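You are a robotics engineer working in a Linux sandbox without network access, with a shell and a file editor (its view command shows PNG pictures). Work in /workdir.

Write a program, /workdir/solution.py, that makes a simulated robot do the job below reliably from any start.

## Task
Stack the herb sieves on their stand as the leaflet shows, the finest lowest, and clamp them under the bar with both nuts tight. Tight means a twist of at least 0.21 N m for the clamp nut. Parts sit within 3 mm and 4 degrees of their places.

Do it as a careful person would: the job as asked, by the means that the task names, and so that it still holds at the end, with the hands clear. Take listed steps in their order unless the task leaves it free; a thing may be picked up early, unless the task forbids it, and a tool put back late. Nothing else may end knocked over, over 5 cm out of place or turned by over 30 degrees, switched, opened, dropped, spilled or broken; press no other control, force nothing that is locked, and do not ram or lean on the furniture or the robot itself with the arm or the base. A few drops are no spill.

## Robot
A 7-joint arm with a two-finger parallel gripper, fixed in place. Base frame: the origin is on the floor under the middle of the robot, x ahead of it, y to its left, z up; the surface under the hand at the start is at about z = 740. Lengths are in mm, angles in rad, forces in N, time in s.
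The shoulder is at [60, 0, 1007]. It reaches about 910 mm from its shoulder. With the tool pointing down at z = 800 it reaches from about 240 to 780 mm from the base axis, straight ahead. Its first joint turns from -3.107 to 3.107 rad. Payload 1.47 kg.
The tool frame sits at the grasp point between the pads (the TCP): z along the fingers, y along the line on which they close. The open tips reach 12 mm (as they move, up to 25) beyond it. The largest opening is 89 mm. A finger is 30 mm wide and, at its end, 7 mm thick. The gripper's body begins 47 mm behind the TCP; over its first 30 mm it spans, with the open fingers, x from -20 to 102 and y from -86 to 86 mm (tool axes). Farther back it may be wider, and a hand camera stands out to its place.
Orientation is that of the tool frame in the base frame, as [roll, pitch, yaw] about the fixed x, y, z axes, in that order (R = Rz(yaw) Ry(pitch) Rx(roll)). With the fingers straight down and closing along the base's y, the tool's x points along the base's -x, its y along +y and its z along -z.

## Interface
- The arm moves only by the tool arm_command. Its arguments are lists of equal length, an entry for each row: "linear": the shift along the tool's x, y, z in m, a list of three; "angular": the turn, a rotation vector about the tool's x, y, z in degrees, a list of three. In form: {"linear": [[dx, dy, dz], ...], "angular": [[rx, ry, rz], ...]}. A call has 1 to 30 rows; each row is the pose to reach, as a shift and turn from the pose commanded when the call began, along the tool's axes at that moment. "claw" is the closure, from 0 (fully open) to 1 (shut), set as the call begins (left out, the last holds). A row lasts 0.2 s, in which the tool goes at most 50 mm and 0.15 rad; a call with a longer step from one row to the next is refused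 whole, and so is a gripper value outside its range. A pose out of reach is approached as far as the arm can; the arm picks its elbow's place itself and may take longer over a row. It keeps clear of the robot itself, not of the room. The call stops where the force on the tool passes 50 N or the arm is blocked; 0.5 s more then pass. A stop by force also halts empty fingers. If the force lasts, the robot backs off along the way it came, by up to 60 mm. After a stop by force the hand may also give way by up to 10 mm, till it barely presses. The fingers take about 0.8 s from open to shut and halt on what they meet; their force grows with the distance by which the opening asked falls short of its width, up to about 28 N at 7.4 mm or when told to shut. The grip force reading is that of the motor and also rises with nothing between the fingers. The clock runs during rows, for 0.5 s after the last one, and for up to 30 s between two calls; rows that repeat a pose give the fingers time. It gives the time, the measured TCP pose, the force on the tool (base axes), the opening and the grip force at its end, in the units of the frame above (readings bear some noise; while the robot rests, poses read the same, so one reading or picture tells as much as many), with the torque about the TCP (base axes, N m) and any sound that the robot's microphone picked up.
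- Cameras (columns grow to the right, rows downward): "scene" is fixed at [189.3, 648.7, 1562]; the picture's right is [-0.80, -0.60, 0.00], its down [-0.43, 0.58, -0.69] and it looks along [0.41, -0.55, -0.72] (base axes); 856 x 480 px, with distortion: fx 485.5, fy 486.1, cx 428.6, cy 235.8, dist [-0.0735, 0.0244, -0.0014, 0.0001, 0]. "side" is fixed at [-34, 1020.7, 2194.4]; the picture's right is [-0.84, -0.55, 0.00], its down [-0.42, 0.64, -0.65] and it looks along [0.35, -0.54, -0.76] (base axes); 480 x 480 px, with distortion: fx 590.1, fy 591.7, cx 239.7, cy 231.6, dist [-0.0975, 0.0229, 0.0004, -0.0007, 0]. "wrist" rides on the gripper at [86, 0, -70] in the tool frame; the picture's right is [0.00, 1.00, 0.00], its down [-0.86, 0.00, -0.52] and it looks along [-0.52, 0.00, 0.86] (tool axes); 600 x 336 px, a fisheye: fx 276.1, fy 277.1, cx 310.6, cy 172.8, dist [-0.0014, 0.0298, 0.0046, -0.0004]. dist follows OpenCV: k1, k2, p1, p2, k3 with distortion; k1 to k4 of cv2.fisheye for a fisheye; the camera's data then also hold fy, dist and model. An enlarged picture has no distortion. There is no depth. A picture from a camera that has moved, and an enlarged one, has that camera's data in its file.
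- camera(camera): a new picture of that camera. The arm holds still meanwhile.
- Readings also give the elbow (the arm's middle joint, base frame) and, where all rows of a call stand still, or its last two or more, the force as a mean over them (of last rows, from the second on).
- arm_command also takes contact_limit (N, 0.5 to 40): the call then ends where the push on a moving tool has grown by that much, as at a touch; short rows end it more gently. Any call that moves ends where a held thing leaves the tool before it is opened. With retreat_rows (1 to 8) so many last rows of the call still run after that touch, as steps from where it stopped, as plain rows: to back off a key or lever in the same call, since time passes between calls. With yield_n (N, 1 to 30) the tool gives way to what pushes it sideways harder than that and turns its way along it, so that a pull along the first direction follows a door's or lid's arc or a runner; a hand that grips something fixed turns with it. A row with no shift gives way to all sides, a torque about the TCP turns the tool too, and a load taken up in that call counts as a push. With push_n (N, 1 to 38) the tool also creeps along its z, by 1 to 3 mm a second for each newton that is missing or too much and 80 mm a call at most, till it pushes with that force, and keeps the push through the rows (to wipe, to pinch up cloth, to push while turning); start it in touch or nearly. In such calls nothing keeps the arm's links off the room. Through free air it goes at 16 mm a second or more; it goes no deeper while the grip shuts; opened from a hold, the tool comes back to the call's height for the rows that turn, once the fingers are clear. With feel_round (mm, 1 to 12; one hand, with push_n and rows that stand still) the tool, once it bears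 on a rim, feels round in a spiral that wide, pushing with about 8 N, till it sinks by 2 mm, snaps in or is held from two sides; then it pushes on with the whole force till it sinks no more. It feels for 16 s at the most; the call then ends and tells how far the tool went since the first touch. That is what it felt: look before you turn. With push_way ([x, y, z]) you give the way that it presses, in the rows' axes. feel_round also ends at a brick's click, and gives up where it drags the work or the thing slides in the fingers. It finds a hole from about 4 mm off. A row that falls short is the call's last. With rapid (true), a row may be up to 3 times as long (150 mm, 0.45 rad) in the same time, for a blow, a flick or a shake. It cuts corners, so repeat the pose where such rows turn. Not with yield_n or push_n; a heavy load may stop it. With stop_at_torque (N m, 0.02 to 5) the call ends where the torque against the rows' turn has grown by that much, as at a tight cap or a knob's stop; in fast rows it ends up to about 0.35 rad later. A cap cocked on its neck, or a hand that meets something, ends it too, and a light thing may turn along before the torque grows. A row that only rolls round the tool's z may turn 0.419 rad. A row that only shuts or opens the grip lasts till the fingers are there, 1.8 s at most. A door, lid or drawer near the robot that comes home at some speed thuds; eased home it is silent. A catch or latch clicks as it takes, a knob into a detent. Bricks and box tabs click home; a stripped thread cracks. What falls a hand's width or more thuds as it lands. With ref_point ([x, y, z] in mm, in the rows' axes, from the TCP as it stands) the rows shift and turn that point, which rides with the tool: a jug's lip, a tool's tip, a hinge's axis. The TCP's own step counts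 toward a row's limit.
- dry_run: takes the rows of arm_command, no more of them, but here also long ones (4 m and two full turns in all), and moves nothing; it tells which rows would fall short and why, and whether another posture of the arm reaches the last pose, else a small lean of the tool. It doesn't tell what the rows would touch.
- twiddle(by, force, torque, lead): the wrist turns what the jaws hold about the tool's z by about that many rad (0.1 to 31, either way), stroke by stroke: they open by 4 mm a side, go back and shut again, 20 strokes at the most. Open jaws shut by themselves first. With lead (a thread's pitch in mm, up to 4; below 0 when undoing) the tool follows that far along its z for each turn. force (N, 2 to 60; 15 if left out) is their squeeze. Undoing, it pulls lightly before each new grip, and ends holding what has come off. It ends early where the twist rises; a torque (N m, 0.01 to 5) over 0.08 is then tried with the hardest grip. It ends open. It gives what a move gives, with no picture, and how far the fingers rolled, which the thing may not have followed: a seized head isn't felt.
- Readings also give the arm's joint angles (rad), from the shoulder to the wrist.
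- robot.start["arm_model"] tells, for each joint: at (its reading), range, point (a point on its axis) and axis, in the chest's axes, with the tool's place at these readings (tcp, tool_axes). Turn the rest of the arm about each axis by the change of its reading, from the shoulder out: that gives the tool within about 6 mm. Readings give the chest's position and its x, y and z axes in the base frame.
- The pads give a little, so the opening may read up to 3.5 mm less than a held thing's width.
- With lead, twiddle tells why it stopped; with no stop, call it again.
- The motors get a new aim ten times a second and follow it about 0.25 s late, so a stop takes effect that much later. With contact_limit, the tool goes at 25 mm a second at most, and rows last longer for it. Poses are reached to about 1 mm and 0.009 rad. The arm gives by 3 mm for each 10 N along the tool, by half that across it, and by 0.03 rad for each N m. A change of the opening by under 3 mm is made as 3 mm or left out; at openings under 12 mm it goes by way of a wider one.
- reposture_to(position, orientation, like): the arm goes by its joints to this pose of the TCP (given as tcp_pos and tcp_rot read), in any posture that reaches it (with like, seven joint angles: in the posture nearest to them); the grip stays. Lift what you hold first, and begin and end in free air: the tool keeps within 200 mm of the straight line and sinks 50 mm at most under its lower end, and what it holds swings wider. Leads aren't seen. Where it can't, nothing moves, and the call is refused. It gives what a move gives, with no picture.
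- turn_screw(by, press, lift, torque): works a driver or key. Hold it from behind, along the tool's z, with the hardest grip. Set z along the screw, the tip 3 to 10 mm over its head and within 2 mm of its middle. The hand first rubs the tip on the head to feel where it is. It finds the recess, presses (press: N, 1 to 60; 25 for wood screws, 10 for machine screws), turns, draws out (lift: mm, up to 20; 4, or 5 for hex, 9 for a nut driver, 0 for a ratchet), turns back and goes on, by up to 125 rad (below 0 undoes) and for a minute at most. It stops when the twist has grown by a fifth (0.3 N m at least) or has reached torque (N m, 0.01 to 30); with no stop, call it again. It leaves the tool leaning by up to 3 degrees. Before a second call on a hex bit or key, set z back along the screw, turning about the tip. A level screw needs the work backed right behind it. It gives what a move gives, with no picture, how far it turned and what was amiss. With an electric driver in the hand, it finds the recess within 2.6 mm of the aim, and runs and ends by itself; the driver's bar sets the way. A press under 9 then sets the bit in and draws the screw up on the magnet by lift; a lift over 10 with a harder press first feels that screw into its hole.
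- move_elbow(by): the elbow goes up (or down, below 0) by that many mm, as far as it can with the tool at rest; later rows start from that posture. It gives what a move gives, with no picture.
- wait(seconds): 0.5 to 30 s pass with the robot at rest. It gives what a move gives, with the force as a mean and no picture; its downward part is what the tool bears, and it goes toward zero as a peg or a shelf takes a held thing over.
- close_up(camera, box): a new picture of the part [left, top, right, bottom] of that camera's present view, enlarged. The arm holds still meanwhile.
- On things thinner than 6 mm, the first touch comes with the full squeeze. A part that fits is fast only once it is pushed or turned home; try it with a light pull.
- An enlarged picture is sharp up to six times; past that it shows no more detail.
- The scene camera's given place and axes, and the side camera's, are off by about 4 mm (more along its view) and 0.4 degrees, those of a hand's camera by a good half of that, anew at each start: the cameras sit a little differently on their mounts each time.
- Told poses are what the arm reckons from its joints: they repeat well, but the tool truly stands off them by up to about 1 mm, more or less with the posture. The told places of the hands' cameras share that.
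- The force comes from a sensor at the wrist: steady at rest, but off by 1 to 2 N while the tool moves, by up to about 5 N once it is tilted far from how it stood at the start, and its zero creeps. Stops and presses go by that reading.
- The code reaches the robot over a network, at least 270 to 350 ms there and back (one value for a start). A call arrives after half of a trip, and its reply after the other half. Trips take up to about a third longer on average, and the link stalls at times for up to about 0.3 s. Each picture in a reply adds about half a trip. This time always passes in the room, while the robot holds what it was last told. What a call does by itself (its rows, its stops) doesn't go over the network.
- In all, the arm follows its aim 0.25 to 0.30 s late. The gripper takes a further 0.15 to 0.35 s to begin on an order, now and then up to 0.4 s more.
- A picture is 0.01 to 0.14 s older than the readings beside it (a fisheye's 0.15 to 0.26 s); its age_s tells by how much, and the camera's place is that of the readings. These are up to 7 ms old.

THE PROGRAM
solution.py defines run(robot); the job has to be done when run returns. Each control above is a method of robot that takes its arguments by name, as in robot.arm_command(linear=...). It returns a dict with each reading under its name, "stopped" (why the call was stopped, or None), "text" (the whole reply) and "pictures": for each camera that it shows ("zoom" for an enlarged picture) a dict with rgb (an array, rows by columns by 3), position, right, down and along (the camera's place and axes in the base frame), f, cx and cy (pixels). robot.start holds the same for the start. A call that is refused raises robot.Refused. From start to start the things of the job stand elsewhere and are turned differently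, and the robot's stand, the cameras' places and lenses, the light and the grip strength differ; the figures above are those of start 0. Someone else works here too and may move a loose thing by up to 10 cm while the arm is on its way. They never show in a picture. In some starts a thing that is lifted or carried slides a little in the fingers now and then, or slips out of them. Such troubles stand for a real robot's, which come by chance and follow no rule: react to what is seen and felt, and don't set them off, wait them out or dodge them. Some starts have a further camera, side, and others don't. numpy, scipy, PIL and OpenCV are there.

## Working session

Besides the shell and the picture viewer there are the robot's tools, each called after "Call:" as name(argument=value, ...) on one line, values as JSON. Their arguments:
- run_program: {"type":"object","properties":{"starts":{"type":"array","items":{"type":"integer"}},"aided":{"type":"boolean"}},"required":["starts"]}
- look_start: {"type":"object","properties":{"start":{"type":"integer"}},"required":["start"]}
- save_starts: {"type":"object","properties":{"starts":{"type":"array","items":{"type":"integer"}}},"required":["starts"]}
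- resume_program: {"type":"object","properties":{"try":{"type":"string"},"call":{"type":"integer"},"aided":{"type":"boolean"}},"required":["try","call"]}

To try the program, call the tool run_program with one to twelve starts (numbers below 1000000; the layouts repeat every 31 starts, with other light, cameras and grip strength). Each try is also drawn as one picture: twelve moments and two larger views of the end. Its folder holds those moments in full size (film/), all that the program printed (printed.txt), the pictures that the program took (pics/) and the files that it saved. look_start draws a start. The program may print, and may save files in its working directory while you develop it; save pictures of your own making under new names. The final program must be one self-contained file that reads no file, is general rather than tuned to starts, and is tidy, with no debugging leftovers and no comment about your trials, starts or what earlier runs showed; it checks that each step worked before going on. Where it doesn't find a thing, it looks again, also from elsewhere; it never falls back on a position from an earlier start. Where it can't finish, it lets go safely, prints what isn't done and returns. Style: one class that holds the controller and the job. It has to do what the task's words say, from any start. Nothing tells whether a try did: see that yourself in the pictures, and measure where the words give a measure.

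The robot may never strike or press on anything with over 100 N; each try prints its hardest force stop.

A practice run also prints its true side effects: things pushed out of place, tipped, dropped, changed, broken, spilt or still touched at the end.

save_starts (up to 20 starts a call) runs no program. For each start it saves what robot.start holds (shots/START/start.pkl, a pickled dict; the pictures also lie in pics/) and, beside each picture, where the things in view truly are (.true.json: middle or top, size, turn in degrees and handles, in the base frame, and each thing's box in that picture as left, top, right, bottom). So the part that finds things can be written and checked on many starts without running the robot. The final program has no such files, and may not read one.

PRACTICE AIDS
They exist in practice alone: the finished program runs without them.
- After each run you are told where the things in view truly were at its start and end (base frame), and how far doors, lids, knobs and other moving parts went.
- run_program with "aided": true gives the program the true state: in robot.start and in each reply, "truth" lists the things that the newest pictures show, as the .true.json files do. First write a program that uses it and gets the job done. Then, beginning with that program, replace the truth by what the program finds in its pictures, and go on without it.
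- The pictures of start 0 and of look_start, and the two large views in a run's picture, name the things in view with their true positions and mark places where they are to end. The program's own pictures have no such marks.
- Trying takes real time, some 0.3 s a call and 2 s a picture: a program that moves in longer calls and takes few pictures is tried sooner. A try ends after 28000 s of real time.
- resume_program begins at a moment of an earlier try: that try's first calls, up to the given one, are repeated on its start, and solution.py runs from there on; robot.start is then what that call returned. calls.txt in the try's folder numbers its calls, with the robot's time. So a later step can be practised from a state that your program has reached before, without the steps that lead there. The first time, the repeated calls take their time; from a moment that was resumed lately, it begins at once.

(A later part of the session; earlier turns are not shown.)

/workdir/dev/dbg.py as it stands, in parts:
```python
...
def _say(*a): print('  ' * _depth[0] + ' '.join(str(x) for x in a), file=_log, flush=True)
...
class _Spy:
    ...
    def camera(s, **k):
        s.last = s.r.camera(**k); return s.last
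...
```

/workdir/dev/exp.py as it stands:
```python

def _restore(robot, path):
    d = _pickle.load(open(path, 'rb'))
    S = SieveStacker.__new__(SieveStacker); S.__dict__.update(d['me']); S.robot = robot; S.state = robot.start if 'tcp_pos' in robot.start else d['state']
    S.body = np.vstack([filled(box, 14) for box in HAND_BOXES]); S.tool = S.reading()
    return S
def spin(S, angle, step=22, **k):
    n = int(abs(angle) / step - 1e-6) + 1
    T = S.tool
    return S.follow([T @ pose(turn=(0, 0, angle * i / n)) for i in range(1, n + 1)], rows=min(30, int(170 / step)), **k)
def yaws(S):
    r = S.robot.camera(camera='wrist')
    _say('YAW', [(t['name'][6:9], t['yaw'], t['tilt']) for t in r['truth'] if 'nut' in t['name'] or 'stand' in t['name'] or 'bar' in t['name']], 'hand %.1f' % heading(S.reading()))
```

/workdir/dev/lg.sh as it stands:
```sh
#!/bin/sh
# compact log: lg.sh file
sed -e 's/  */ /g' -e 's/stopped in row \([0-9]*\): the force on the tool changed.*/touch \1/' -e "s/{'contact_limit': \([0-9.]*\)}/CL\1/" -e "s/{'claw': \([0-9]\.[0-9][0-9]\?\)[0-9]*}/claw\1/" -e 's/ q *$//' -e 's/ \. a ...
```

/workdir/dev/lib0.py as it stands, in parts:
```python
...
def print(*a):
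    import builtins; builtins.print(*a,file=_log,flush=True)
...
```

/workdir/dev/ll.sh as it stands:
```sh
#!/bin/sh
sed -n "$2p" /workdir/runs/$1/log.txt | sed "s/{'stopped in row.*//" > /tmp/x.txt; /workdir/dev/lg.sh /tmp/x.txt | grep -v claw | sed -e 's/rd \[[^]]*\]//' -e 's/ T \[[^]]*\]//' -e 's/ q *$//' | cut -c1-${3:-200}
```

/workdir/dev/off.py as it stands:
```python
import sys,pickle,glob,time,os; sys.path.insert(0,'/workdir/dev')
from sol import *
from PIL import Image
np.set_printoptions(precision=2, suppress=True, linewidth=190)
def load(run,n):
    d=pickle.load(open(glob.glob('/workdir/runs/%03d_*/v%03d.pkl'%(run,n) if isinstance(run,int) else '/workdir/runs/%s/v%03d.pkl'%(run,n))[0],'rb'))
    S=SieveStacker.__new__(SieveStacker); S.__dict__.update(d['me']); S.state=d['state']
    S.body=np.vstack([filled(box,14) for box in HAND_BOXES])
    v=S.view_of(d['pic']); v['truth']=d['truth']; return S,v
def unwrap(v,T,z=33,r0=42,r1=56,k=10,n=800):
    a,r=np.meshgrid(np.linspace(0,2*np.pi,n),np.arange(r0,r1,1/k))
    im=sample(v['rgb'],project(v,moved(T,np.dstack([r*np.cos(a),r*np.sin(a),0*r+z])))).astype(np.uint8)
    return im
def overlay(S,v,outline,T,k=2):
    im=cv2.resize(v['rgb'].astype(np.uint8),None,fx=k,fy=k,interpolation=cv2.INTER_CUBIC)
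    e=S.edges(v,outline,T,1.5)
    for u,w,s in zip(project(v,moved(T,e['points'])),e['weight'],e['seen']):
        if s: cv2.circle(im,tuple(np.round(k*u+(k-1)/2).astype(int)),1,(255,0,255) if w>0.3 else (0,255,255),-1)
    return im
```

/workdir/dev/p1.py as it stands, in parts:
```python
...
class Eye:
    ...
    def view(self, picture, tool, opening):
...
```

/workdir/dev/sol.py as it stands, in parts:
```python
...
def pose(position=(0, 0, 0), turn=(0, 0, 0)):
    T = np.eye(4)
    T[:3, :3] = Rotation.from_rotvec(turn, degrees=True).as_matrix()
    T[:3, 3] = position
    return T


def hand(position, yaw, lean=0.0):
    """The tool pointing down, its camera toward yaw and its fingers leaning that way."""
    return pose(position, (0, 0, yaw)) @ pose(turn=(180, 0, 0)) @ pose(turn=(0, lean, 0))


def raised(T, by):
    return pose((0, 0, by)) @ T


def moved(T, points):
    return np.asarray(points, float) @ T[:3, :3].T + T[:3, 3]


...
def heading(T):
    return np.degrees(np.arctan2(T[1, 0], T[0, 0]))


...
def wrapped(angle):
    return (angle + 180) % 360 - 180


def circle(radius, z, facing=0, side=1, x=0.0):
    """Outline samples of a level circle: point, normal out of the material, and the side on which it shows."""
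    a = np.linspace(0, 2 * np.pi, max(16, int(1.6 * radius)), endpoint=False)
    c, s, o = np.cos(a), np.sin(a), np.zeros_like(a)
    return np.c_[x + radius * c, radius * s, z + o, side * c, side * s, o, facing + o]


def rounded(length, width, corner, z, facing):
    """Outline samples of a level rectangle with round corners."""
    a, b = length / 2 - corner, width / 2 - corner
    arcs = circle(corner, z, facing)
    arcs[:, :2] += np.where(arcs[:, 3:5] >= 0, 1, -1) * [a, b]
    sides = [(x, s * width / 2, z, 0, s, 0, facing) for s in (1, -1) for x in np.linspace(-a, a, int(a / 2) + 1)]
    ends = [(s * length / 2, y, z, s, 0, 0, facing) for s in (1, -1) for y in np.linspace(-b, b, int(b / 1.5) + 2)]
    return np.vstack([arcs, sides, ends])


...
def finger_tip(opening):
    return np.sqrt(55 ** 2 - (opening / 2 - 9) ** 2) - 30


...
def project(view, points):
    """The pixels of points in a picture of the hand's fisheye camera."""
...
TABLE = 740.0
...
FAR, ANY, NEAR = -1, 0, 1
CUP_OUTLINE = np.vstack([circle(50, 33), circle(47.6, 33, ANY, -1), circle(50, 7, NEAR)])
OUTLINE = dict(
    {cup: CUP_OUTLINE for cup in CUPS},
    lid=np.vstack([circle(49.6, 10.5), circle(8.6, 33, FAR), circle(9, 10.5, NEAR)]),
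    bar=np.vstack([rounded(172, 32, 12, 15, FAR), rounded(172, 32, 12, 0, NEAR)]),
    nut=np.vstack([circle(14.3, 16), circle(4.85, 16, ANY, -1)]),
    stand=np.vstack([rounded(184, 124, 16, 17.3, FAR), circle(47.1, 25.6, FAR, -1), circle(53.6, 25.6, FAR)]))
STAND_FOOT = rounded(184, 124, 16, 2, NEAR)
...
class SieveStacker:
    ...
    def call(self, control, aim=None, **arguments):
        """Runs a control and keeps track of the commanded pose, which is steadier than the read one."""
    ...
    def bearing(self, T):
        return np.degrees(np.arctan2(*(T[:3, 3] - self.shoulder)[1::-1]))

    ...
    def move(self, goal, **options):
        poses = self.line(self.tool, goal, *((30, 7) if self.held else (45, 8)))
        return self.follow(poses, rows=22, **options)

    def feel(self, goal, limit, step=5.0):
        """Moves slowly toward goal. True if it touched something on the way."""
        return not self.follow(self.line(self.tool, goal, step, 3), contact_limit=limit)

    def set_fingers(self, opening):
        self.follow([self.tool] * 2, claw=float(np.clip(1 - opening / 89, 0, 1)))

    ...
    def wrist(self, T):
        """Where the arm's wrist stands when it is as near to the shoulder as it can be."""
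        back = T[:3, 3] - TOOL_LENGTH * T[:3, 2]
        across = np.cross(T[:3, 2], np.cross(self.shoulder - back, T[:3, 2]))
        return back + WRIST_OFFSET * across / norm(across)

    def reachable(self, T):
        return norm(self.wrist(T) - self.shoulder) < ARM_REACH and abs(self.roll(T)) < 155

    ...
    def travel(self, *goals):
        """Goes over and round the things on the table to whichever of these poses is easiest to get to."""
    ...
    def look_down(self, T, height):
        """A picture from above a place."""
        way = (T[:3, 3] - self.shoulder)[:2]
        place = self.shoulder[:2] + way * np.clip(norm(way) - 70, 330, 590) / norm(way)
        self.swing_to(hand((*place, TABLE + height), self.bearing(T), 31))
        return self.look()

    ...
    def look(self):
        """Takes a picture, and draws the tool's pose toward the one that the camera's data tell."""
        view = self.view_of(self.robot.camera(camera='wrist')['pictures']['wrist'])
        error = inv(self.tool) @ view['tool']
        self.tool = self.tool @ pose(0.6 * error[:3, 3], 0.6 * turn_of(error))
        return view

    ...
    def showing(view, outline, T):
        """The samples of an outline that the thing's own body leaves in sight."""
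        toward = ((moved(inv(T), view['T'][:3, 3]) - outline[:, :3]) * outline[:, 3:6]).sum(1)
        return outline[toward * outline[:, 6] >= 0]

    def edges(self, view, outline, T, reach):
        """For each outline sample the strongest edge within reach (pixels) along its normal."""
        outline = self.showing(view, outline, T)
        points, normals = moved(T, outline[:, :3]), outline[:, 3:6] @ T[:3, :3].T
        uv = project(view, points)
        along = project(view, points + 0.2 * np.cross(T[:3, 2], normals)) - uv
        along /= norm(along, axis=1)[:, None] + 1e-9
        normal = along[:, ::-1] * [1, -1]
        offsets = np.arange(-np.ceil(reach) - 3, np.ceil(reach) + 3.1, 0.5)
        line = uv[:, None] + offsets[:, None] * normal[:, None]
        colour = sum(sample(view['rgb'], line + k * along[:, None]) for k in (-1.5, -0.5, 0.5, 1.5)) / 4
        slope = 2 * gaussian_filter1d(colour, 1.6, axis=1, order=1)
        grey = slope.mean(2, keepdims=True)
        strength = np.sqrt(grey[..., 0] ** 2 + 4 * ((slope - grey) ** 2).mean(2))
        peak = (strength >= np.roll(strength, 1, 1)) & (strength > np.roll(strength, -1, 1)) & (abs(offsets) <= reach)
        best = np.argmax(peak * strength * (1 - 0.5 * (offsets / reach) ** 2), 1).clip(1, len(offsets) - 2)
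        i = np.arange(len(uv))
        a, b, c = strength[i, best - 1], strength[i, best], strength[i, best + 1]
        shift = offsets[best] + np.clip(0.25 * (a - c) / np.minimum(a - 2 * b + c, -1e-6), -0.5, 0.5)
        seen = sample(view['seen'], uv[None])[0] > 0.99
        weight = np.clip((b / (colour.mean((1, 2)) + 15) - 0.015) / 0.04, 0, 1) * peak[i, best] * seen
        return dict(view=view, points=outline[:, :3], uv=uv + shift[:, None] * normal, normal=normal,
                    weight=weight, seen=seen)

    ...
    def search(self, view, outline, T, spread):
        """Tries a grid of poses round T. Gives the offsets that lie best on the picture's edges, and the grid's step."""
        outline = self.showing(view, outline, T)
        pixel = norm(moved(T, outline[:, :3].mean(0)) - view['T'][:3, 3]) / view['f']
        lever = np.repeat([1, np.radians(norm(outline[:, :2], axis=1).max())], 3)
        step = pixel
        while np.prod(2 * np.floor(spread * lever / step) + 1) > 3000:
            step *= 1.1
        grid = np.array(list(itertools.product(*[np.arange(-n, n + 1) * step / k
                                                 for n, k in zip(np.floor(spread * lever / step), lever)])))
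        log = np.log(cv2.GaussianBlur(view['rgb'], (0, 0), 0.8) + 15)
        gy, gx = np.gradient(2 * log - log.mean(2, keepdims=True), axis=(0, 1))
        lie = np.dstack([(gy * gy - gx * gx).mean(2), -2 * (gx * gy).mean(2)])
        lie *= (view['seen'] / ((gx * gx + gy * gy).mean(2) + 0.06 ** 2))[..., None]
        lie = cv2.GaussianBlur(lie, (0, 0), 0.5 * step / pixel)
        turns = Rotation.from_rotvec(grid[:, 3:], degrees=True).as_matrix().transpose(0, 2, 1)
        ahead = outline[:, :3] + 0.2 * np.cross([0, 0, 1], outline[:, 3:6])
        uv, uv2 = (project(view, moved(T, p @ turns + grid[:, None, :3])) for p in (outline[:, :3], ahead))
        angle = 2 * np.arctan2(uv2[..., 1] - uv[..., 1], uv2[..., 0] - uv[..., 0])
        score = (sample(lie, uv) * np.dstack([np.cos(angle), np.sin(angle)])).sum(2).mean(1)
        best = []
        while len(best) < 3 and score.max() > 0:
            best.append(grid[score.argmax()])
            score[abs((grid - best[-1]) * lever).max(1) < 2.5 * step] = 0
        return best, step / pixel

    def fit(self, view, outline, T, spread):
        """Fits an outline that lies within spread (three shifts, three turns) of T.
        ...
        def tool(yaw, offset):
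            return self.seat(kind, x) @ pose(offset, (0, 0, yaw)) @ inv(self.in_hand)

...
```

```bash
cd /workdir; dev/ll.sh 018_start12 447,560 | grep -e '~' -e '< insp' -e '< see_held' -e look | sed 's/stand(.*bar/bar/'; echo; dev/ll.sh 018_start2 160,200 | grep -e '~' -e '< insp' -e '< see_held' -e look
```

```text
 ~ fit 206 <431.5 113.3 945.9 y153.8 s0.0> d [ 0.3 -0.3 -0.7] [ 0.1 -0.4 -0. ] q 0.85
 < see_held True [-0.3 -0.3 29.2] [ 0.7 0.1 180. ]
 ~ fit 494 <431.9 112.1 740.0 y154.2 s0.0> d [-0.9 -0.2 0. ] [-0. -0. 0.2] q 0.74
 * look 45 e [-0.1 1. 0.3] 0.31 stand(430, 113, 740) t0 catch pan(431, 114, 759) t0 blue(431, 114, 785) t0 green(431, 113, 811) t0 yellow(431, 113, 837) t0 red(430, 113, 863) t0 lid(430, 113, 890) t0 
 ~ fit 206 <432.8 112.2 899.3 y154.1 s3.3> d [-0.8 -0.5 -0.7] [ 3.2 -1. -0. ] q 0.90
 ~ fit 494 <431.5 112.7 740.0 y154.0 s0.0> d [ 0.6 -0.4 0. ] [-0. -0. -0.1] q 0.71
 < inspect <432.8 112.2 899.3 y154.1 s3.3> 
 * look 46 e [-0.3 0.4 -0. ] 0.27 stand(430, 113, 740) t0 catch pan(431, 114, 759) t0 blue(431, 114, 785) t0 green(431, 113, 811) t0 yellow(431, 113, 837) t0 red(430, 113, 863) t0 lid(430, 113, 890) t
 ~ fit 206 <432.2 112.5 899.3 y153.9 s3.3> d [0.7 0. 0. ] [-0. 0. -0.2] q 0.91
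 * look 47 e [ 0.7 -0.1 -0.1] 0.38 stand(430, 113, 740) t0 catch pan(431, 114, 759) t0 blue(431, 114, 785) t0 green(431, 113, 811) t0 yellow(431, 113, 837) t0 red(430, 113, 863) t0 lid(430, 113, 890) 
 ~ fit 206 <432.2 112.1 899.4 y153.8 s3.3> d [-0.1 0.3 0. ] [-0. 0. -0.1] q 0.82
 * look 48 e [ 0. -1. -0.3] 0.18 stand(430, 113, 740) t0 catch pan(431, 114, 759) t0 blue(431, 114, 785) t0 green(431, 113, 811) t0 yellow(431, 113, 837) t0 red(430, 113, 863) t0 lid(430, 113, 890) t0
 ~ fit 206 <431.3 112.2 946.6 y153.8 s1.2> d [ 0.5 -0.3 -0.1] [-0.8 0.6 -0.1] q 0.88
 < see_held True [-0.5 -0.3 28.6] [ -0.9 -1.3 179.9]
 ~ fit 494 <431.8 112.2 740.0 y154.1 s0.0> d [-0.5 0.3 -0. ] [-0. -0. 0.1] q 0.65
 * look 49 e [-0.2 -0. -0.2] 0.32 stand(430, 113, 740) t0 catch pan(431, 114, 759) t0 blue(431, 114, 785) t0 green(431, 113, 811) t0 yellow(431, 113, 837) t0 red(430, 113, 863) t0 lid(430, 113, 890) t
 ~ fit 206 <432.5 113.2 897.2 y154.2 s6.4> d [-0.2 -1.2 -2.8] [-6.3 -1. 0. ] q 0.93
 ~ fit 494 <430.9 112.5 740.0 y153.9 s0.0> d [0.9 0.2 0. ] [-0. -0. -0.3] q 0.74
 < inspect <432.5 113.2 897.2 y154.2 s6.4> 
 * look 50 e [-0.2 -0.5 0. ] 0.25 stand(430, 113, 740) t0 catch pan(431, 114, 759) t0 blue(431, 114, 785) t0 green(431, 113, 811) t0 yellow(431, 113, 837) t0 red(430, 113, 863) t0 lid(430, 113, 890) t
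 ~ fit 206 <431.6 113.9 897.2 y154.4 s6.4> d [ 1.1 -0.3 0. ] [0. 0. 0.2] q 0.94
 * look 51 e [-0.6 -0.2 0.3] 0.32 stand(430, 113, 740) t0 catch pan(431, 114, 759) t0 blue(431, 114, 785) t0 green(431, 113, 811) t0 yellow(431, 113, 837) t0 red(430, 113, 863) t0 lid(430, 113, 890) t
 ~ fit 206 <431.0 114.6 897.3 y154.5 s6.4> d [ 0.8 -0.3 0. ] [0. 0. 0.1] q 0.72
 * look 52 e [ 0.5 -0.1 -0. ] 0.39 stand(430, 113, 740) t0 catch pan(431, 114, 759) t0 blue(431, 114, 785) t0 green(431, 113, 811) t0 yellow(431, 113, 837) t0 red(430, 113, 863) t0 lid(430, 113, 890) 
 ~ fit 206 <432.5 111.4 947.9 y153.0 s0.0> d [-1.5 0.4 1.1] [ 0.2 0.7 -0.6] q 0.94
 < see_held True [33.8 0.3 40.1] [ 22.4 0.4 178. ]
 ~ fit 494 <431.2 112.9 740.0 y153.9 s0.0> d [-0.1 -0.4 0. ] [-0. -0. 0.1] q 0.25
 ~ fit 111 <431.4 112.7 889.5 y153.9 s0.0> d [-0.3 -0.4 0. ] [-0. -0. 0.] q 0.98
 * look 53 e [ 0.9 -0.1 0. ] 0.06 stand(430, 113, 740) t0 catch pan(431, 114, 759) t0 blue(431, 114, 785) t0 green(431, 113, 811) t0 yellow(431, 113, 837) t0 red(430, 113, 863) t0 lid(430, 113, 890) t
 ~ fit 206 <432.2 112.9 898.5 y153.9 s1.2> d [-0.9 -1. -1.5] [ 1. -0.7 0. ] q 0.89
 ~ fit 494 <431.8 112.6 740.0 y153.9 s0.0> d [-0.8 -0.5 -0. ] [-0. -0. 0.] q 0.82
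 < inspect <432.2 112.9 898.5 y153.9 s1.2> 

 * look 21 e [ 0.6 0.2 -0.2] 0.27 stand(438, 66, 740) t0 catch pan(438, 66, 759) t0 blue(437, 67, 785) t0
 ~ fit 236 <438.8 66.9 788.4 y38.9 s3.3> d [ 2.2 -1. 3.4] [-2.4 -2.3 -0. ] q 0.59
 ~ fit 494 <436.7 66.3 740.0 y38.7 s0.1> d [ 0.1 -0.2 0. ] [-0. 0. -0.1] q 0.95
 < inspect <438.8 66.9 788.4 y38.9 s3.3> 
 * look 22 e [-0.8 0.1 -0. ] 0.18 stand(438, 66, 740) t0 catch pan(438, 66, 759) t0 blue(437, 67, 785) t0
 ~ fit 236 <439.8 66.6 788.5 y38.9 s3.3> d [ 0.6 -0.9 0. ] [-0. 0. 0.] q 0.58
 * look 23 e [0. 0.1 0.1] 0.21 stand(438, 66, 740) t0 catch pan(438, 66, 759) t0 blue(437, 67, 785) t0
 ~ fit 236 <440.4 66.1 788.5 y38.9 s3.3> d [ 0.1 -0.8 0. ] [-0. 0. 0.] q 0.49
 * look 24 e [ 0.1 -0. 0.1] 0.09 stand(438, 66, 740) t0 catch pan(438, 66, 759) t0 blue(437, 67, 785) t0
 ~ fit 236 <436.2 67.3 785.4 y38.7 s1.0> d [0.2 1.1 0.4] [ 0.3 -0.9 -0. ] q 0.59
 ~ fit 494 <436.5 66.3 740.0 y38.7 s0.1> d [-0.2 0.1 0. ] [-0. 0. -0.1] q 0.96
 < inspect <436.2 67.3 785.4 y38.7 s1.0> 
```

```bash
cd /workdir; python3 - <<'EOF'
import cv2,numpy as np,pickle
def raw(r,n): return pickle.load(open('runs/%s/v%03d.pkl'%(r,n),'rb'))['pic']['rgb'][...,::-1]
a=cv2.imread('runs/018_start2/o021.jpg')[:, 250:950]
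b=cv2.resize(raw('018_start7',60)[60:228,230:390],None,fx=3,fy=3,interpolation=cv2.INTER_CUBIC)
c=cv2.resize(raw('018_start7',54)[60:228,230:390],None,fx=3,fy=3,interpolation=cv2.INTER_CUBIC)
out=np.zeros((672,700+960,3),np.uint8); out[:,:700]=a; out[:504,700:1180]=b; out[:504,1180:]=c
cv2.imwrite('/tmp/a.jpg',out)
EOF
```

```text
(no output)
```

View /tmp/a.jpg

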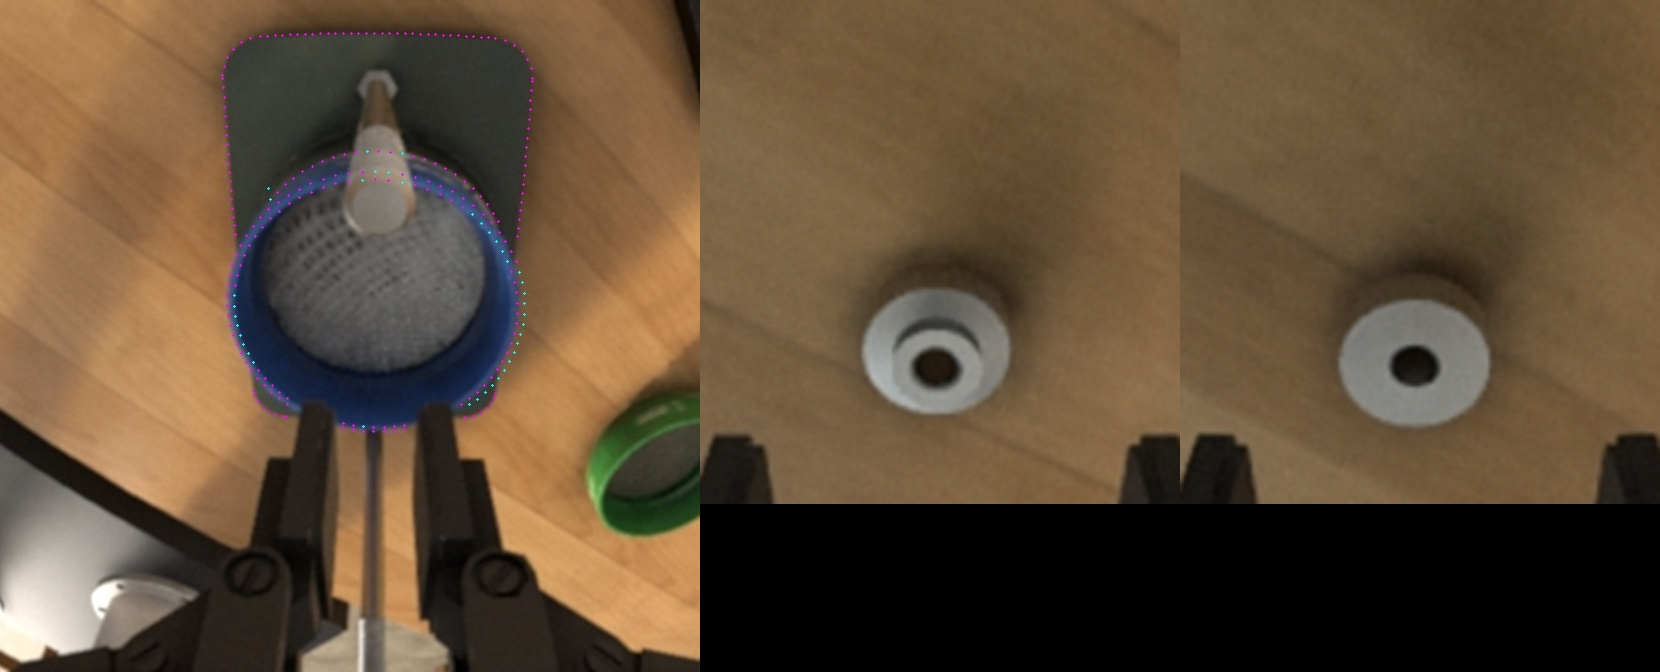

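```bash
cd /workdir; tail -2 runs/018_start7/calls.txt; cat > /tmp/t3.py <<'EOF'
import sys; sys.path.insert(0,'/workdir/dev')
from off import *
for n in (60,62,64,66):
    S,v=load('018_start7',n)
    if S.tool[2,3]>900: continue
    T0=pose((647.5,327.5,740))
    Th,q=S.fit(v,circle(4.85,16,ANY,-1),T0,(3,3,0,0,0,0))
    print(n,Th[:3,3],q)
    for r in (7.5,8,8.5,9,9.5):
        T,q=S.fit(v,circle(r,16),Th,(.5,.5,0,0,0,0)); print('  hub',r,(T-Th)[:3,3],round(q,2),end='')
    print()
    for z in (8,9,10,11,12):
        T,q=S.fit(v,circle(14.3,z),Th,(3,3,0,0,0,0)); print('  disc',z,(T-Th)[:3,3],round(q,2),end='')
    print()
EOF
python3 /tmp/t3.py
```

```text
294 480.5 s arm_command
295 482.5 s arm_command
60 [648.21 327.73 740.  ] 0.7709005760391627
  hub 7.5 [1.03 0.46 0.  ] 0.42  hub 8 [0.35 0.09 0.  ] 0.58  hub 8.5 [ 0.01 -0.09  0.  ] 0.82  hub 9 [-0.36 -0.03  0.  ] 0.61  hub 9.5 [-1.21  0.02  0.  ] 0.66
  disc 8 [-1.24 -0.71  0.  ] 0.86  disc 9 [-0.76 -0.43  0.  ] 0.93  disc 10 [-0.25 -0.15  0.  ] 0.98  disc 11 [0.27 0.13 0.  ] 0.99  disc 12 [0.8  0.42 0.  ] 0.97
62 [648.21 327.81 740.  ] 0.691494618389578
  hub 7.5 [0.95 0.34 0.  ] 0.42  hub 8 [0.24 0.04 0.  ] 0.63  hub 8.5 [-0.04 -0.07  0.  ] 0.85  hub 9 [-0.53 -0.    0.  ] 0.61  hub 9.5 [-1.28  0.05  0.  ] 0.66
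  disc 8 [-1.34 -0.79  0.  ] 0.88  disc 9 [-0.84 -0.5   0.  ] 0.95  disc 10 [-0.33 -0.21  0.  ] 0.99  disc 11 [0.2  0.08 0.  ] 0.99  disc 12 [0.73 0.37 0.  ] 0.96
64 [648.32 327.85 740.  ] 0.7313021136757887
  hub 7.5 [-0.18  0.85  0.  ] 0.39  hub 8 [0.25 0.04 0.  ] 0.65  hub 8.5 [ 0.04 -0.1   0.  ] 0.89  hub 9 [-0.41 -0.09  0.  ] 0.55  hub 9.5 [-1.18  0.03  0.  ] 0.63
  disc 8 [-1.23 -0.79  0.  ] 0.87  disc 9 [-0.75 -0.52  0.  ] 0.94  disc 10 [-0.24 -0.24  0.  ] 0.99  disc 11 [0.27 0.05 0.  ] 0.99  disc 12 [0.79 0.34 0.  ] 0.96
66 [648.22 327.9  740.  ] 0.7545128939238881
  hub 7.5 [-0.06  0.88  0.  ] 0.36  hub 8 [ 0.25 -0.    0.  ] 0.6  hub 8.5 [ 0.02 -0.12  0.  ] 0.87  hub 9 [-0.18  0.02  0.  ] 0.62  hub 9.5 [ 0.01 -0.09  0.  ] 0.29
  disc 8 [-1.23 -0.89  0.  ] 0.85  disc 9 [-0.75 -0.63  0.  ] 0.92  disc 10 [-0.25 -0.35  0.  ] 0.97  disc 11 [ 0.27 -0.06  0.  ] 0.99  disc 12 [0.8  0.23 0.  ] 0.97
```

```bash
cd /workdir; cat dev/sol.py dev/dbg.py dev/exp.py > solution.py; cat >> solution.py <<'EOF'
def nuts(S, tag):
    r = S.robot.camera(camera='wrist')
    _say('NUT', tag, [(t['centre'], t['yaw'], t['tilt'], t['foot_top_z']) for t in r['truth'] if 'nut' in t['name'] and t['centre'][0] > 0 and t['centre'][2] < 900])
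def pad(c, yaw, lean, a, t):
    return hand(c, yaw, lean) @ pose((15 - a, 0, t - finger_tip(29.6)))
def quarter(S, c, yaw, a, t, c2):
    S.set_fingers(46)
    tool = pad(c, yaw, 60, a, t)
    S.travel(raised(tool, 45)); S.look()
    S.feel(tool, 5); S.look()
    S.set_fingers(0); S.call('wait', seconds=0.5); nuts(S, 'closed')
    S.move(raised(S.tool, 48)); S.look(); nuts(S, 'lifted')
    goal = pad(c2, yaw, -30, a, t)
    S.move(raised(goal, 45)); S.look(); nuts(S, 'turned')
    S.move(raised(goal, 12))
    S.feel(raised(goal, -6), 4, 2.0); S.look(); nuts(S, 'down %s' % (S.tool - goal)[:3, 3])
    S.set_fingers(43); S.move(raised(S.tool, 45)); S.look(); nuts(S, 'free')
def _run(robot):
    S = _restore(robot, '/workdir/runs/018_start7/v073.pkl'); S.loose = []
    c = np.array([648.2, 327.8, 745.25]); yaw = S.bearing(pose(c))
    S.look_down(pose(c), 320)
    c2 = np.array([560, 280, 754.5])
    quarter(S, c, yaw, 4.4, 0.8, c2)
    for y in (0, 45, 90, 135, -150):
        S.move(raised(S.tool, 0) if S.tool[2, 3] > 900 else raised(S.tool, 30)) if y == 0 else None
        S.move(hand(c2 + [0, 0, 75], yaw + y)); S.look()
    S.look_down(pose(c2), 320)
    for d in ((100, 0), (0, 120), (0, -120)):
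        S.look_down(pose(c2 + [*d, 0]), 375)
    S.look_down(pose(c2), 320)
    quarter(S, c2, yaw, 14, 2.6, np.array([560, 280, 750.75]))
    S.move(hand(c2 + [0, 0, 75], yaw)); S.look()
EOF
```

```text
(no output)
```

Call:
resume_program(try="018_start7", call=295, aided=true)

```text
start 7: the program ran to its end; ended at 583 s after 71 calls; force stops 0; side effects: none; picture: runs/019_start7/film.png
truly, at the start (base frame, mm): sieve stand middle [510.0, -5.0, 832.0], turned 18.0 degrees; catch pan middle [515.0, -443.0, 756.0], turned 77.0 degrees; blue sieve middle [460.0, 201.0, 756.0], turned 162.0 degrees; green sieve middle [484.0, -252.0, 756.0], turned 13.0 degrees; yellow sieve middle [656.0, -297.0, 756.0], turned 30.0 degrees; red sieve middle [821.0, -396.0, 756.0], turned -166.0 degrees; sieve lid middle [797.0, 312.0, 756.0], turned -8.0 degrees; clamp bar middle [697.0, -31.0, 747.0], turned 108.0 degrees; clamp nut middle [562.0, 387.0, 748.0], turned 174.0 degrees; clamp nut middle [626.0, 368.0, 748.0], turned 132.0 degrees
truly, at the end (base frame, mm): sieve stand middle [510.0, -5.0, 832.0], turned 18.0 degrees; catch pan middle [510.0, -5.0, 775.0], turned 140.0 degrees; blue sieve middle [510.0, -5.0, 801.0], turned 154.0 degrees; green sieve middle [510.0, -5.0, 827.0], turned 61.0 degrees; yellow sieve middle [510.0, -5.0, 853.0], turned 71.0 degrees; red sieve middle [510.0, -5.0, 879.0], turned -113.0 degrees; sieve lid middle [510.0, -6.0, 906.0], turned -13.0 degrees; clamp bar middle [510.0, -6.0, 907.0], turned -162.0 degrees; clamp nut middle [577.0, 16.0, 929.0], turned 15.0 degrees; clamp nut middle [561.0, 280.0, 748.0], turned -47.0 degrees; lemon balm canister middle [935.0, 355.0, 811.0], turned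 -95.0 degrees; nettle canister middle [925.0, 465.0, 811.0], turned -87.0 degrees; leaflet middle [871.0, 2.0, 873.0], turned -90.0 degrees
```

```bash
cd /workdir; dev/ll.sh 019_start7 1,200 170 | grep -v -e '\* look' -e repos | head -70
```

```text
> travel (<634.8 320.3 811.4 y29.1 s60.0>) t=488
 . 6 <634.8 320.3 811.4 y29.1 s60.0>  F [0.0, 0.3, -0.4] op 46.4
. arm_c 9 CL5 <634.8 320.3 766.4 y29.1 s60.0>  F [-0.3, 0.4, -0.5] op 46.4
. wait {'seconds': 0.5} <635.3 321.6 766.2 y29.5 s60.0>  F [0.0, 0.3, -0.4] op 29.6
NUT closed [([648.0, 329.0, 748.0], -84.0, 180, [740.0, 756.0])]
. arm_c 2 <635.3 321.6 814.2 y29.5 s60.0>  F [-0.5, 0.6, -1.0] op 29.6
NUT lifted [([649.0, 329.0, 796.0], -84.0, 180, [788.0, 804.0])]
. arm_c 12 <578.8 291.0 814.8 y29.3 s28.5>  F [0.1, 0.1, -1.4] op 29.2
NUT turned [([563.0, 283.0, 800.0], -60.0, 92, [780.0, 819.0])]
. arm_c 1 <576.7 290.1 793.8 y29.3 s29.5>  F [0.3, 0.0, -1.0] op 29.2 q {'out of reach, approached as far as the arm can': 'row 1 (row 1: the arm is stretched; short by 1
. arm_c 15 CL4 <578.1 290.2 769.7 y29.1 s30.0>  F [1.0, 0.7, 2.3] op 29.2 q STOP touch 15
NUT down [-1.2 -1.2 -0.4] [([560.0, 280.0, 755.0], -60.0, 90, [735.0, 774.0])]
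. arm_c 2 <577.2 289.0 814.5 y29.2 s29.9>  F [0.2, 0.2, -0.6] op 42.4
NUT free [([561.0, 279.0, 754.0], -60.0, 90, [736.0, 773.0])]
. arm_c 1 <575.0 287.9 811.9 y29.4 s29.7>  F [0.2, 0.1, -0.6] op 42.4 q {'out of reach, approached as far as the arm can': 'row 1 (row 1: the arm is stretched; short by 3
. arm_c 4 <560.0 280.0 829.5 y29.1 s0.0>  F [0.4, -0.3, -0.4] op 42.4
. arm_c 6 <560.0 280.0 829.5 y74.1 s0.0>  F [0.5, 0.0, -0.4] op 42.4
. arm_c 6 <560.0 280.0 829.5 y119.1 s0.0>  F [0.4, -0.2, -0.9] op 42.4
. arm_c 6 <560.0 280.0 829.5 y164.1 s0.0>  F [0.0, -0.4, -0.7] op 42.4
. arm_c 22 <560.0 280.1 829.6 y-10.1 s0.0>  F [0.0, -0.1, 0.1] op 42.4
. arm_c 14 <560.0 280.0 829.5 y-120.9 s0.0>  F [0.1, 0.0, -0.5] op 42.4
. arm_c 7 <560.4 280.2 1039.6 y-121.0 s0.2>  F [-0.3, -0.1, -0.7] op 42.4
> travel (<543.7 270.9 811.4 y29.1 s60.0>) t=556
 . 6 <543.7 270.9 811.4 y29.1 s60.0>  F [-0.1, 0.3, -0.2] op 45.6
. arm_c 9 CL5 <543.7 270.9 766.4 y29.1 s60.0>  F [-0.2, 0.2, -0.4] op 45.6
. wait {'seconds': 0.5} <543.8 272.3 766.4 y28.9 s59.8>  F [0.0, 0.2, -0.2] op 29.2
NUT closed [([560.0, 282.0, 755.0], -60.0, 90, [736.0, 773.0])]
. arm_c 2 <543.8 272.3 814.4 y28.9 s59.8>  F [-0.3, 0.4, -1.0] op 29.2
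NUT lifted [([559.0, 282.0, 802.0], -60.0, 90, [784.0, 821.0])]
. arm_c 12 <570.4 285.8 814.4 y29.1 s30.0>  F [0.1, 0.4, -1.6] op 29.2
NUT turned [([560.0, 281.0, 797.0], -45.0, 1, [789.0, 805.0])]
. arm_c 1 <570.4 285.8 781.4 y29.1 s30.0>  F [0.8, 0.5, 1.1] op 29.2
. arm_c 10 CL4 <570.4 285.8 768.4 y29.1 s30.0>  F [0.2, -0.4, 0.0] op 29.2 q STOP touch 10
NUT down [ 0.3 -0.4 -0.9] [([560.0, 280.0, 751.0], -45.0, 0, [743.0, 759.0])]
. arm_c 2 <570.7 285.4 813.5 y29.1 s30.1>  F [0.1, 0.4, -0.2] op 43.2
NUT free [([561.0, 280.0, 748.0], -47.0, 0, [740.0, 756.0])]
. arm_c 4 <560.0 280.0 829.5 y29.1 s0.0>  F [0.3, -0.4, -0.1] op 43.6
cpu 0.9107637179999999
```

```bash
cd /workdir; cat > /tmp/t4.py <<'EOF'
import sys; sys.path.insert(0,'/workdir/dev')
from off import *
ims=[]
for n in range(7,21):
    try: S,v=load('019_start7',n)
    except Exception: break
    u=project(v,np.array([[560.5,279,754.5]]))[0]
    d=norm(v['T'][:3,3]-[560,280,754]); h=int(40*276/d)
    im=np.pad(v['rgb'].astype(np.uint8),((150,150),(150,150),(0,0)))
    x,y=int(u[0])+150,int(u[1])+150
    c=cv2.resize(im[y-h:y+h,x-h:x+h],(280,280),interpolation=cv2.INTER_CUBIC)
    cv2.putText(c,str(n),(5,20),0,0.7,(255,255,0),2); ims.append(c)
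while len(ims)%5: ims.append(0*ims[0])
Image.fromarray(np.vstack([np.hstack(ims[i:i+5]) for i in range(0,len(ims),5)])).save('/tmp/a.jpg')
print(S.reachable(hand((578.8,291,814.8),29.3,-30)), norm(S.wrist(hand((578.8,291,814.8),29.3,-30))-S.shoulder), norm(S.wrist(hand((570.4,285.8,814.4),29.3,-30))-S.shoulder))
EOF
python3 /tmp/t4.py
```

```text
False 655.3257353423231 645.460508747697
```

View /tmp/a.jpg

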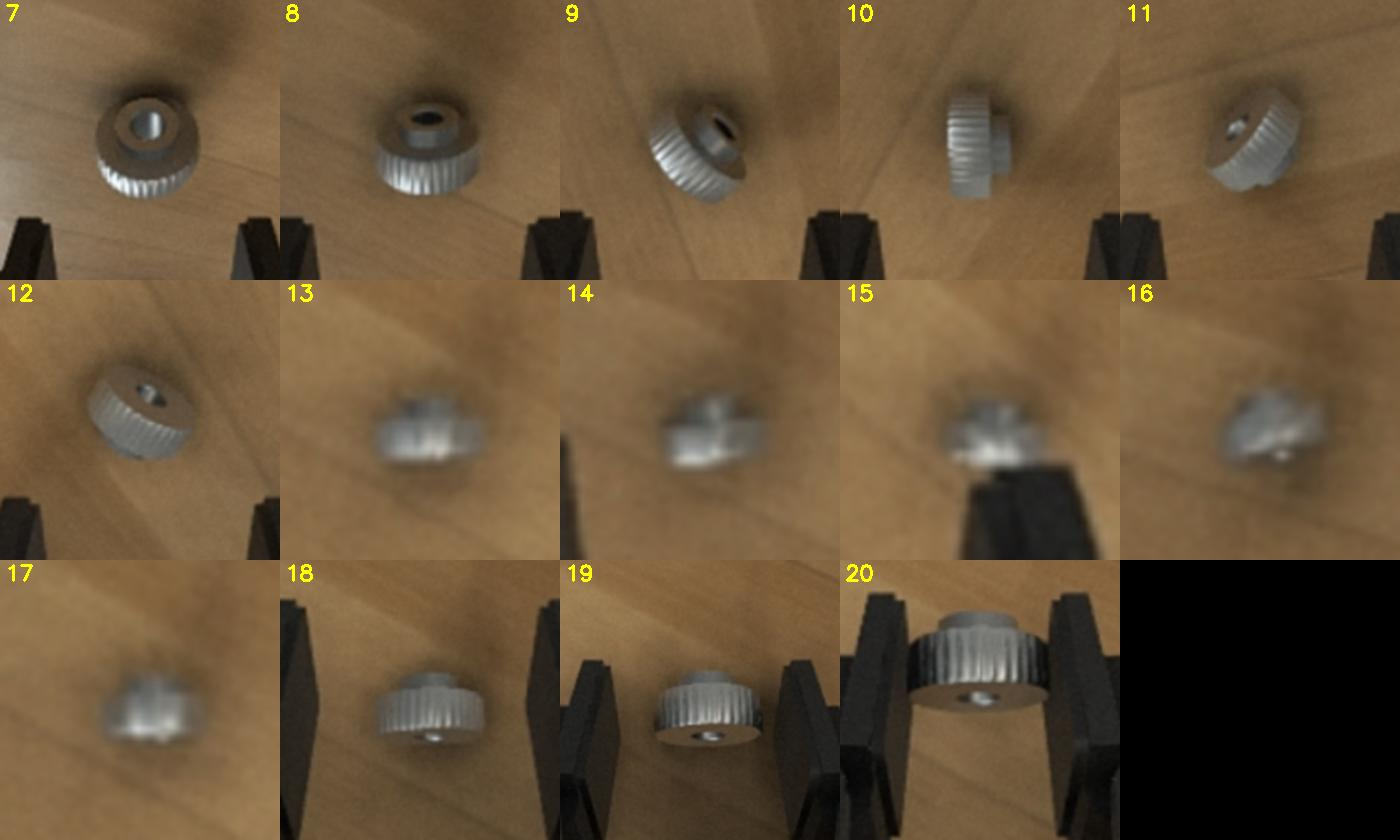

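```bash
cd /workdir; cp dev/sol.py dev/sol_v2.py; python3 - <<'EOF'
s=open('dev/sol.py').read()
def rep(a,b,n=1):
    global s
    assert s.count(a)==n,(s.count(a),a)
    s=s.replace(a,b)
rep('''    """Outline samples of a level circle: point, normal out of the material, and the side on which it shows."""''',
'''    """Outline samples of a level circle: point, way along it, and the way from which it shows (0: from all)."""''')
rep("return np.c_[x + radius * c, radius * s, z + o, side * c, side * s, o, facing + o]","return np.c_[x + radius * c, radius * s, z + o, -s, c, o, facing * c, facing * s, o]")
rep("def circle(radius, z, facing=0, side=1, x=0.0):","def circle(radius, z, facing=0, x=0.0):")
rep("""    arcs[:, :2] += np.where(arcs[:, 3:5] >= 0, 1, -1) * [a, b]
    sides = [(x, s * width / 2, z, 0, s, 0, facing) for s in (1, -1) for x in np.linspace(-a, a, int(a / 2) + 1)]
    ends = [(s * length / 2, y, z, s, 0, 0, facing) for s in (1, -1) for y in np.linspace(-b, b, int(b / 1.5) + 2)]
    return np.vstack([arcs, sides, ends])
""","""    arcs[:, :2] += np.where(arcs[:, :2] >= 0, 1, -1) * [a, b]
    xs, ys = np.linspace(-a, a, int(a / 2) + 1), np.linspace(-b, b, int(b / 1.5) + 2)
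    sides = [(x, s * width / 2, z, 1, 0, 0, 0, s * facing, 0) for s in (1, -1) for x in xs]
    ends = [(s * length / 2, y, z, 0, 1, 0, s * facing, 0, 0) for s in (1, -1) for y in ys]
    return np.vstack([arcs, sides, ends])


def carried(T, outline):
    return np.c_[moved(T, outline[:, :3]), outline[:, 3:6] @ T[:3, :3].T, outline[:, 6:] @ T[:3, :3].T]
""")
rep("circle(47.6, 33, ANY, -1)","circle(47.6, 33)")
rep("circle(4.85, 16, ANY, -1)","circle(4.85, 16)")
rep("circle(47.1, 25.6, FAR, -1)","circle(47.1, 25.6, NEAR)")
rep("""        toward = ((moved(inv(T), view['T'][:3, 3]) - outline[:, :3]) * outline[:, 3:6]).sum(1)
        return outline[toward * outline[:, 6] >= 0]
""","""        return outline[((moved(inv(T), view['T'][:3, 3]) - outline[:, :3]) * outline[:, 6:]).sum(1) >= 0]
""")
rep("""        points, normals = moved(T, outline[:, :3]), outline[:, 3:6] @ T[:3, :3].T
        uv = project(view, points)
        along = project(view, points + 0.2 * np.cross(T[:3, 2], normals)) - uv
""","""        uv = project(view, moved(T, outline[:, :3]))
        along = project(view, moved(T, outline[:, :3] + 0.2 * outline[:, 3:6])) - uv
""")
rep("ahead = outline[:, :3] + 0.2 * np.cross([0, 0, 1], outline[:, 3:6])","ahead = outline[:, :3] + 0.2 * outline[:, 3:6]")
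open('dev/sol.py','w').write(s)
EOF
cat > /tmp/t5.py <<'EOF'
import sys; sys.path.insert(0,'/workdir/dev')
from off import *
def lying(tilt):
    a=np.radians(tilt); h=max(14.5*np.sin(a)+5.25*abs(np.cos(a)),8.5*np.sin(a)+10.75*np.cos(a))
    return pose((0,0,h),(0,-tilt,0))@pose((0,0,-10.75))
def face(o,s): o=o.copy(); o[:,6:]=(0,0,s); return o
def outline(tilt):
    if tilt==0: return OUTLINE['nut']
    if tilt==180: return carried(lying(180),np.vstack([circle(14.3,5.5),circle(8.5,0),circle(4.85,0)]))
    hub=circle(8.5,0,NEAR); hub[:,8]=-2
    o=carried(lying(tilt),np.vstack([circle(14.6,16,NEAR),circle(14.6,5.5,NEAR),hub,face(circle(4.85,16),1),face(circle(4.85,0),-1)]))
    return o
def classify(S,v,xy):
    res=[]
    for tilt in (0,180,90):
        best=(None,0)
        for yaw in (range(0,360,20) if tilt==90 else [0]):
            T,q=S.fit(v,outline(tilt),pose((*xy,TABLE),(0,0,yaw)),(8,8,0,0,0,10*(tilt==90)))
            res.append((tilt,T,q))
    return res
if __name__=='__main__':
  ims=[]
  for run,ns,xy,tag in (('019_start7',(7,8,9,10,11,12,18,19),(562,277),'edge y29'),('019_start7',(2,3),(647,326),'over'),('018_start7',(60,62),(647,326),'over'),('018_start7',(54,55),(626,366),'up'),('019_start7',(24,),(562,278),'up')):
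    for n in ns:
        S,v=load(run,n); t=time.time(); res=classify(S,v,xy)
        e=sorted([r for r in res if r[0]==90],key=lambda r:-r[2])
        other=[r for r in e if abs(wrapped(heading(r[1])-heading(e[0][1])))>40][0]
        print(tag,n,'up %.2f over %.2f edge %.2f'%(res[0][2],res[1][2],e[0][2]),e[0][1][:2,3],'%.0f'%heading(e[0][1]),'| 2nd %.2f %.0f'%(other[2],heading(other[1])),'%.1fs'%(time.time()-t))
EOF
python3 /tmp/t5.py
```

```text
edge y29 7 up 0.47 over 0.50 edge 0.80 [559.76 276.9 ] 31 | 2nd 0.62 -149 1.3s
edge y29 8 up 0.48 over 0.44 edge 0.79 [558.88 276.18] 30 | 2nd 0.69 -149 1.2s
edge y29 9 up 0.49 over 0.43 edge 0.71 [558.62 276.18] 30 | 2nd 0.57 -56 1.3s
edge y29 10 up 0.39 over 0.47 edge 0.88 [558.83 275.39] 30 | 2nd 0.63 -150 1.2s
edge y29 11 up 0.36 over 0.36 edge 0.85 [558.57 275.99] 30 | 2nd 0.54 -148 1.2s
edge y29 12 up 0.50 over 0.41 edge 0.85 [558.67 275.79] 30 | 2nd 0.46 -150 1.2s
edge y29 18 up 0.50 over 0.43 edge 0.74 [557.18 274.83] 30 | 2nd 0.53 115 1.2s
edge y29 19 up 0.54 over 0.45 edge 0.85 [556.93 275.1 ] 30 | 2nd 0.48 -57 1.2s
over 2 up 0.68 over 0.88 edge 0.58 [646.78 323.88] -90 | 2nd 0.55 158 1.3s
over 3 up 0.53 over 0.91 edge 0.48 [642.91 324.28] -105 | 2nd 0.48 179 1.4s
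over 60 up 0.49 over 0.87 edge 0.54 [654.68 328.54] -49 | 2nd 0.47 175 1.3s
over 62 up 0.49 over 0.86 edge 0.60 [655.94 329.8 ] -48 | 2nd 0.48 172 1.3s
up 54 up 0.94 over 0.30 edge 0.41 [628.79 365.24] -46 | 2nd 0.41 166 1.3s
up 55 up 0.95 over 0.33 edge 0.47 [619.8  363.74] -154 | 2nd 0.41 38 1.2s
up 24 up 0.93 over 0.35 edge 0.42 [563.93 277.11] -50 | 2nd 0.40 -141 1.2s
```

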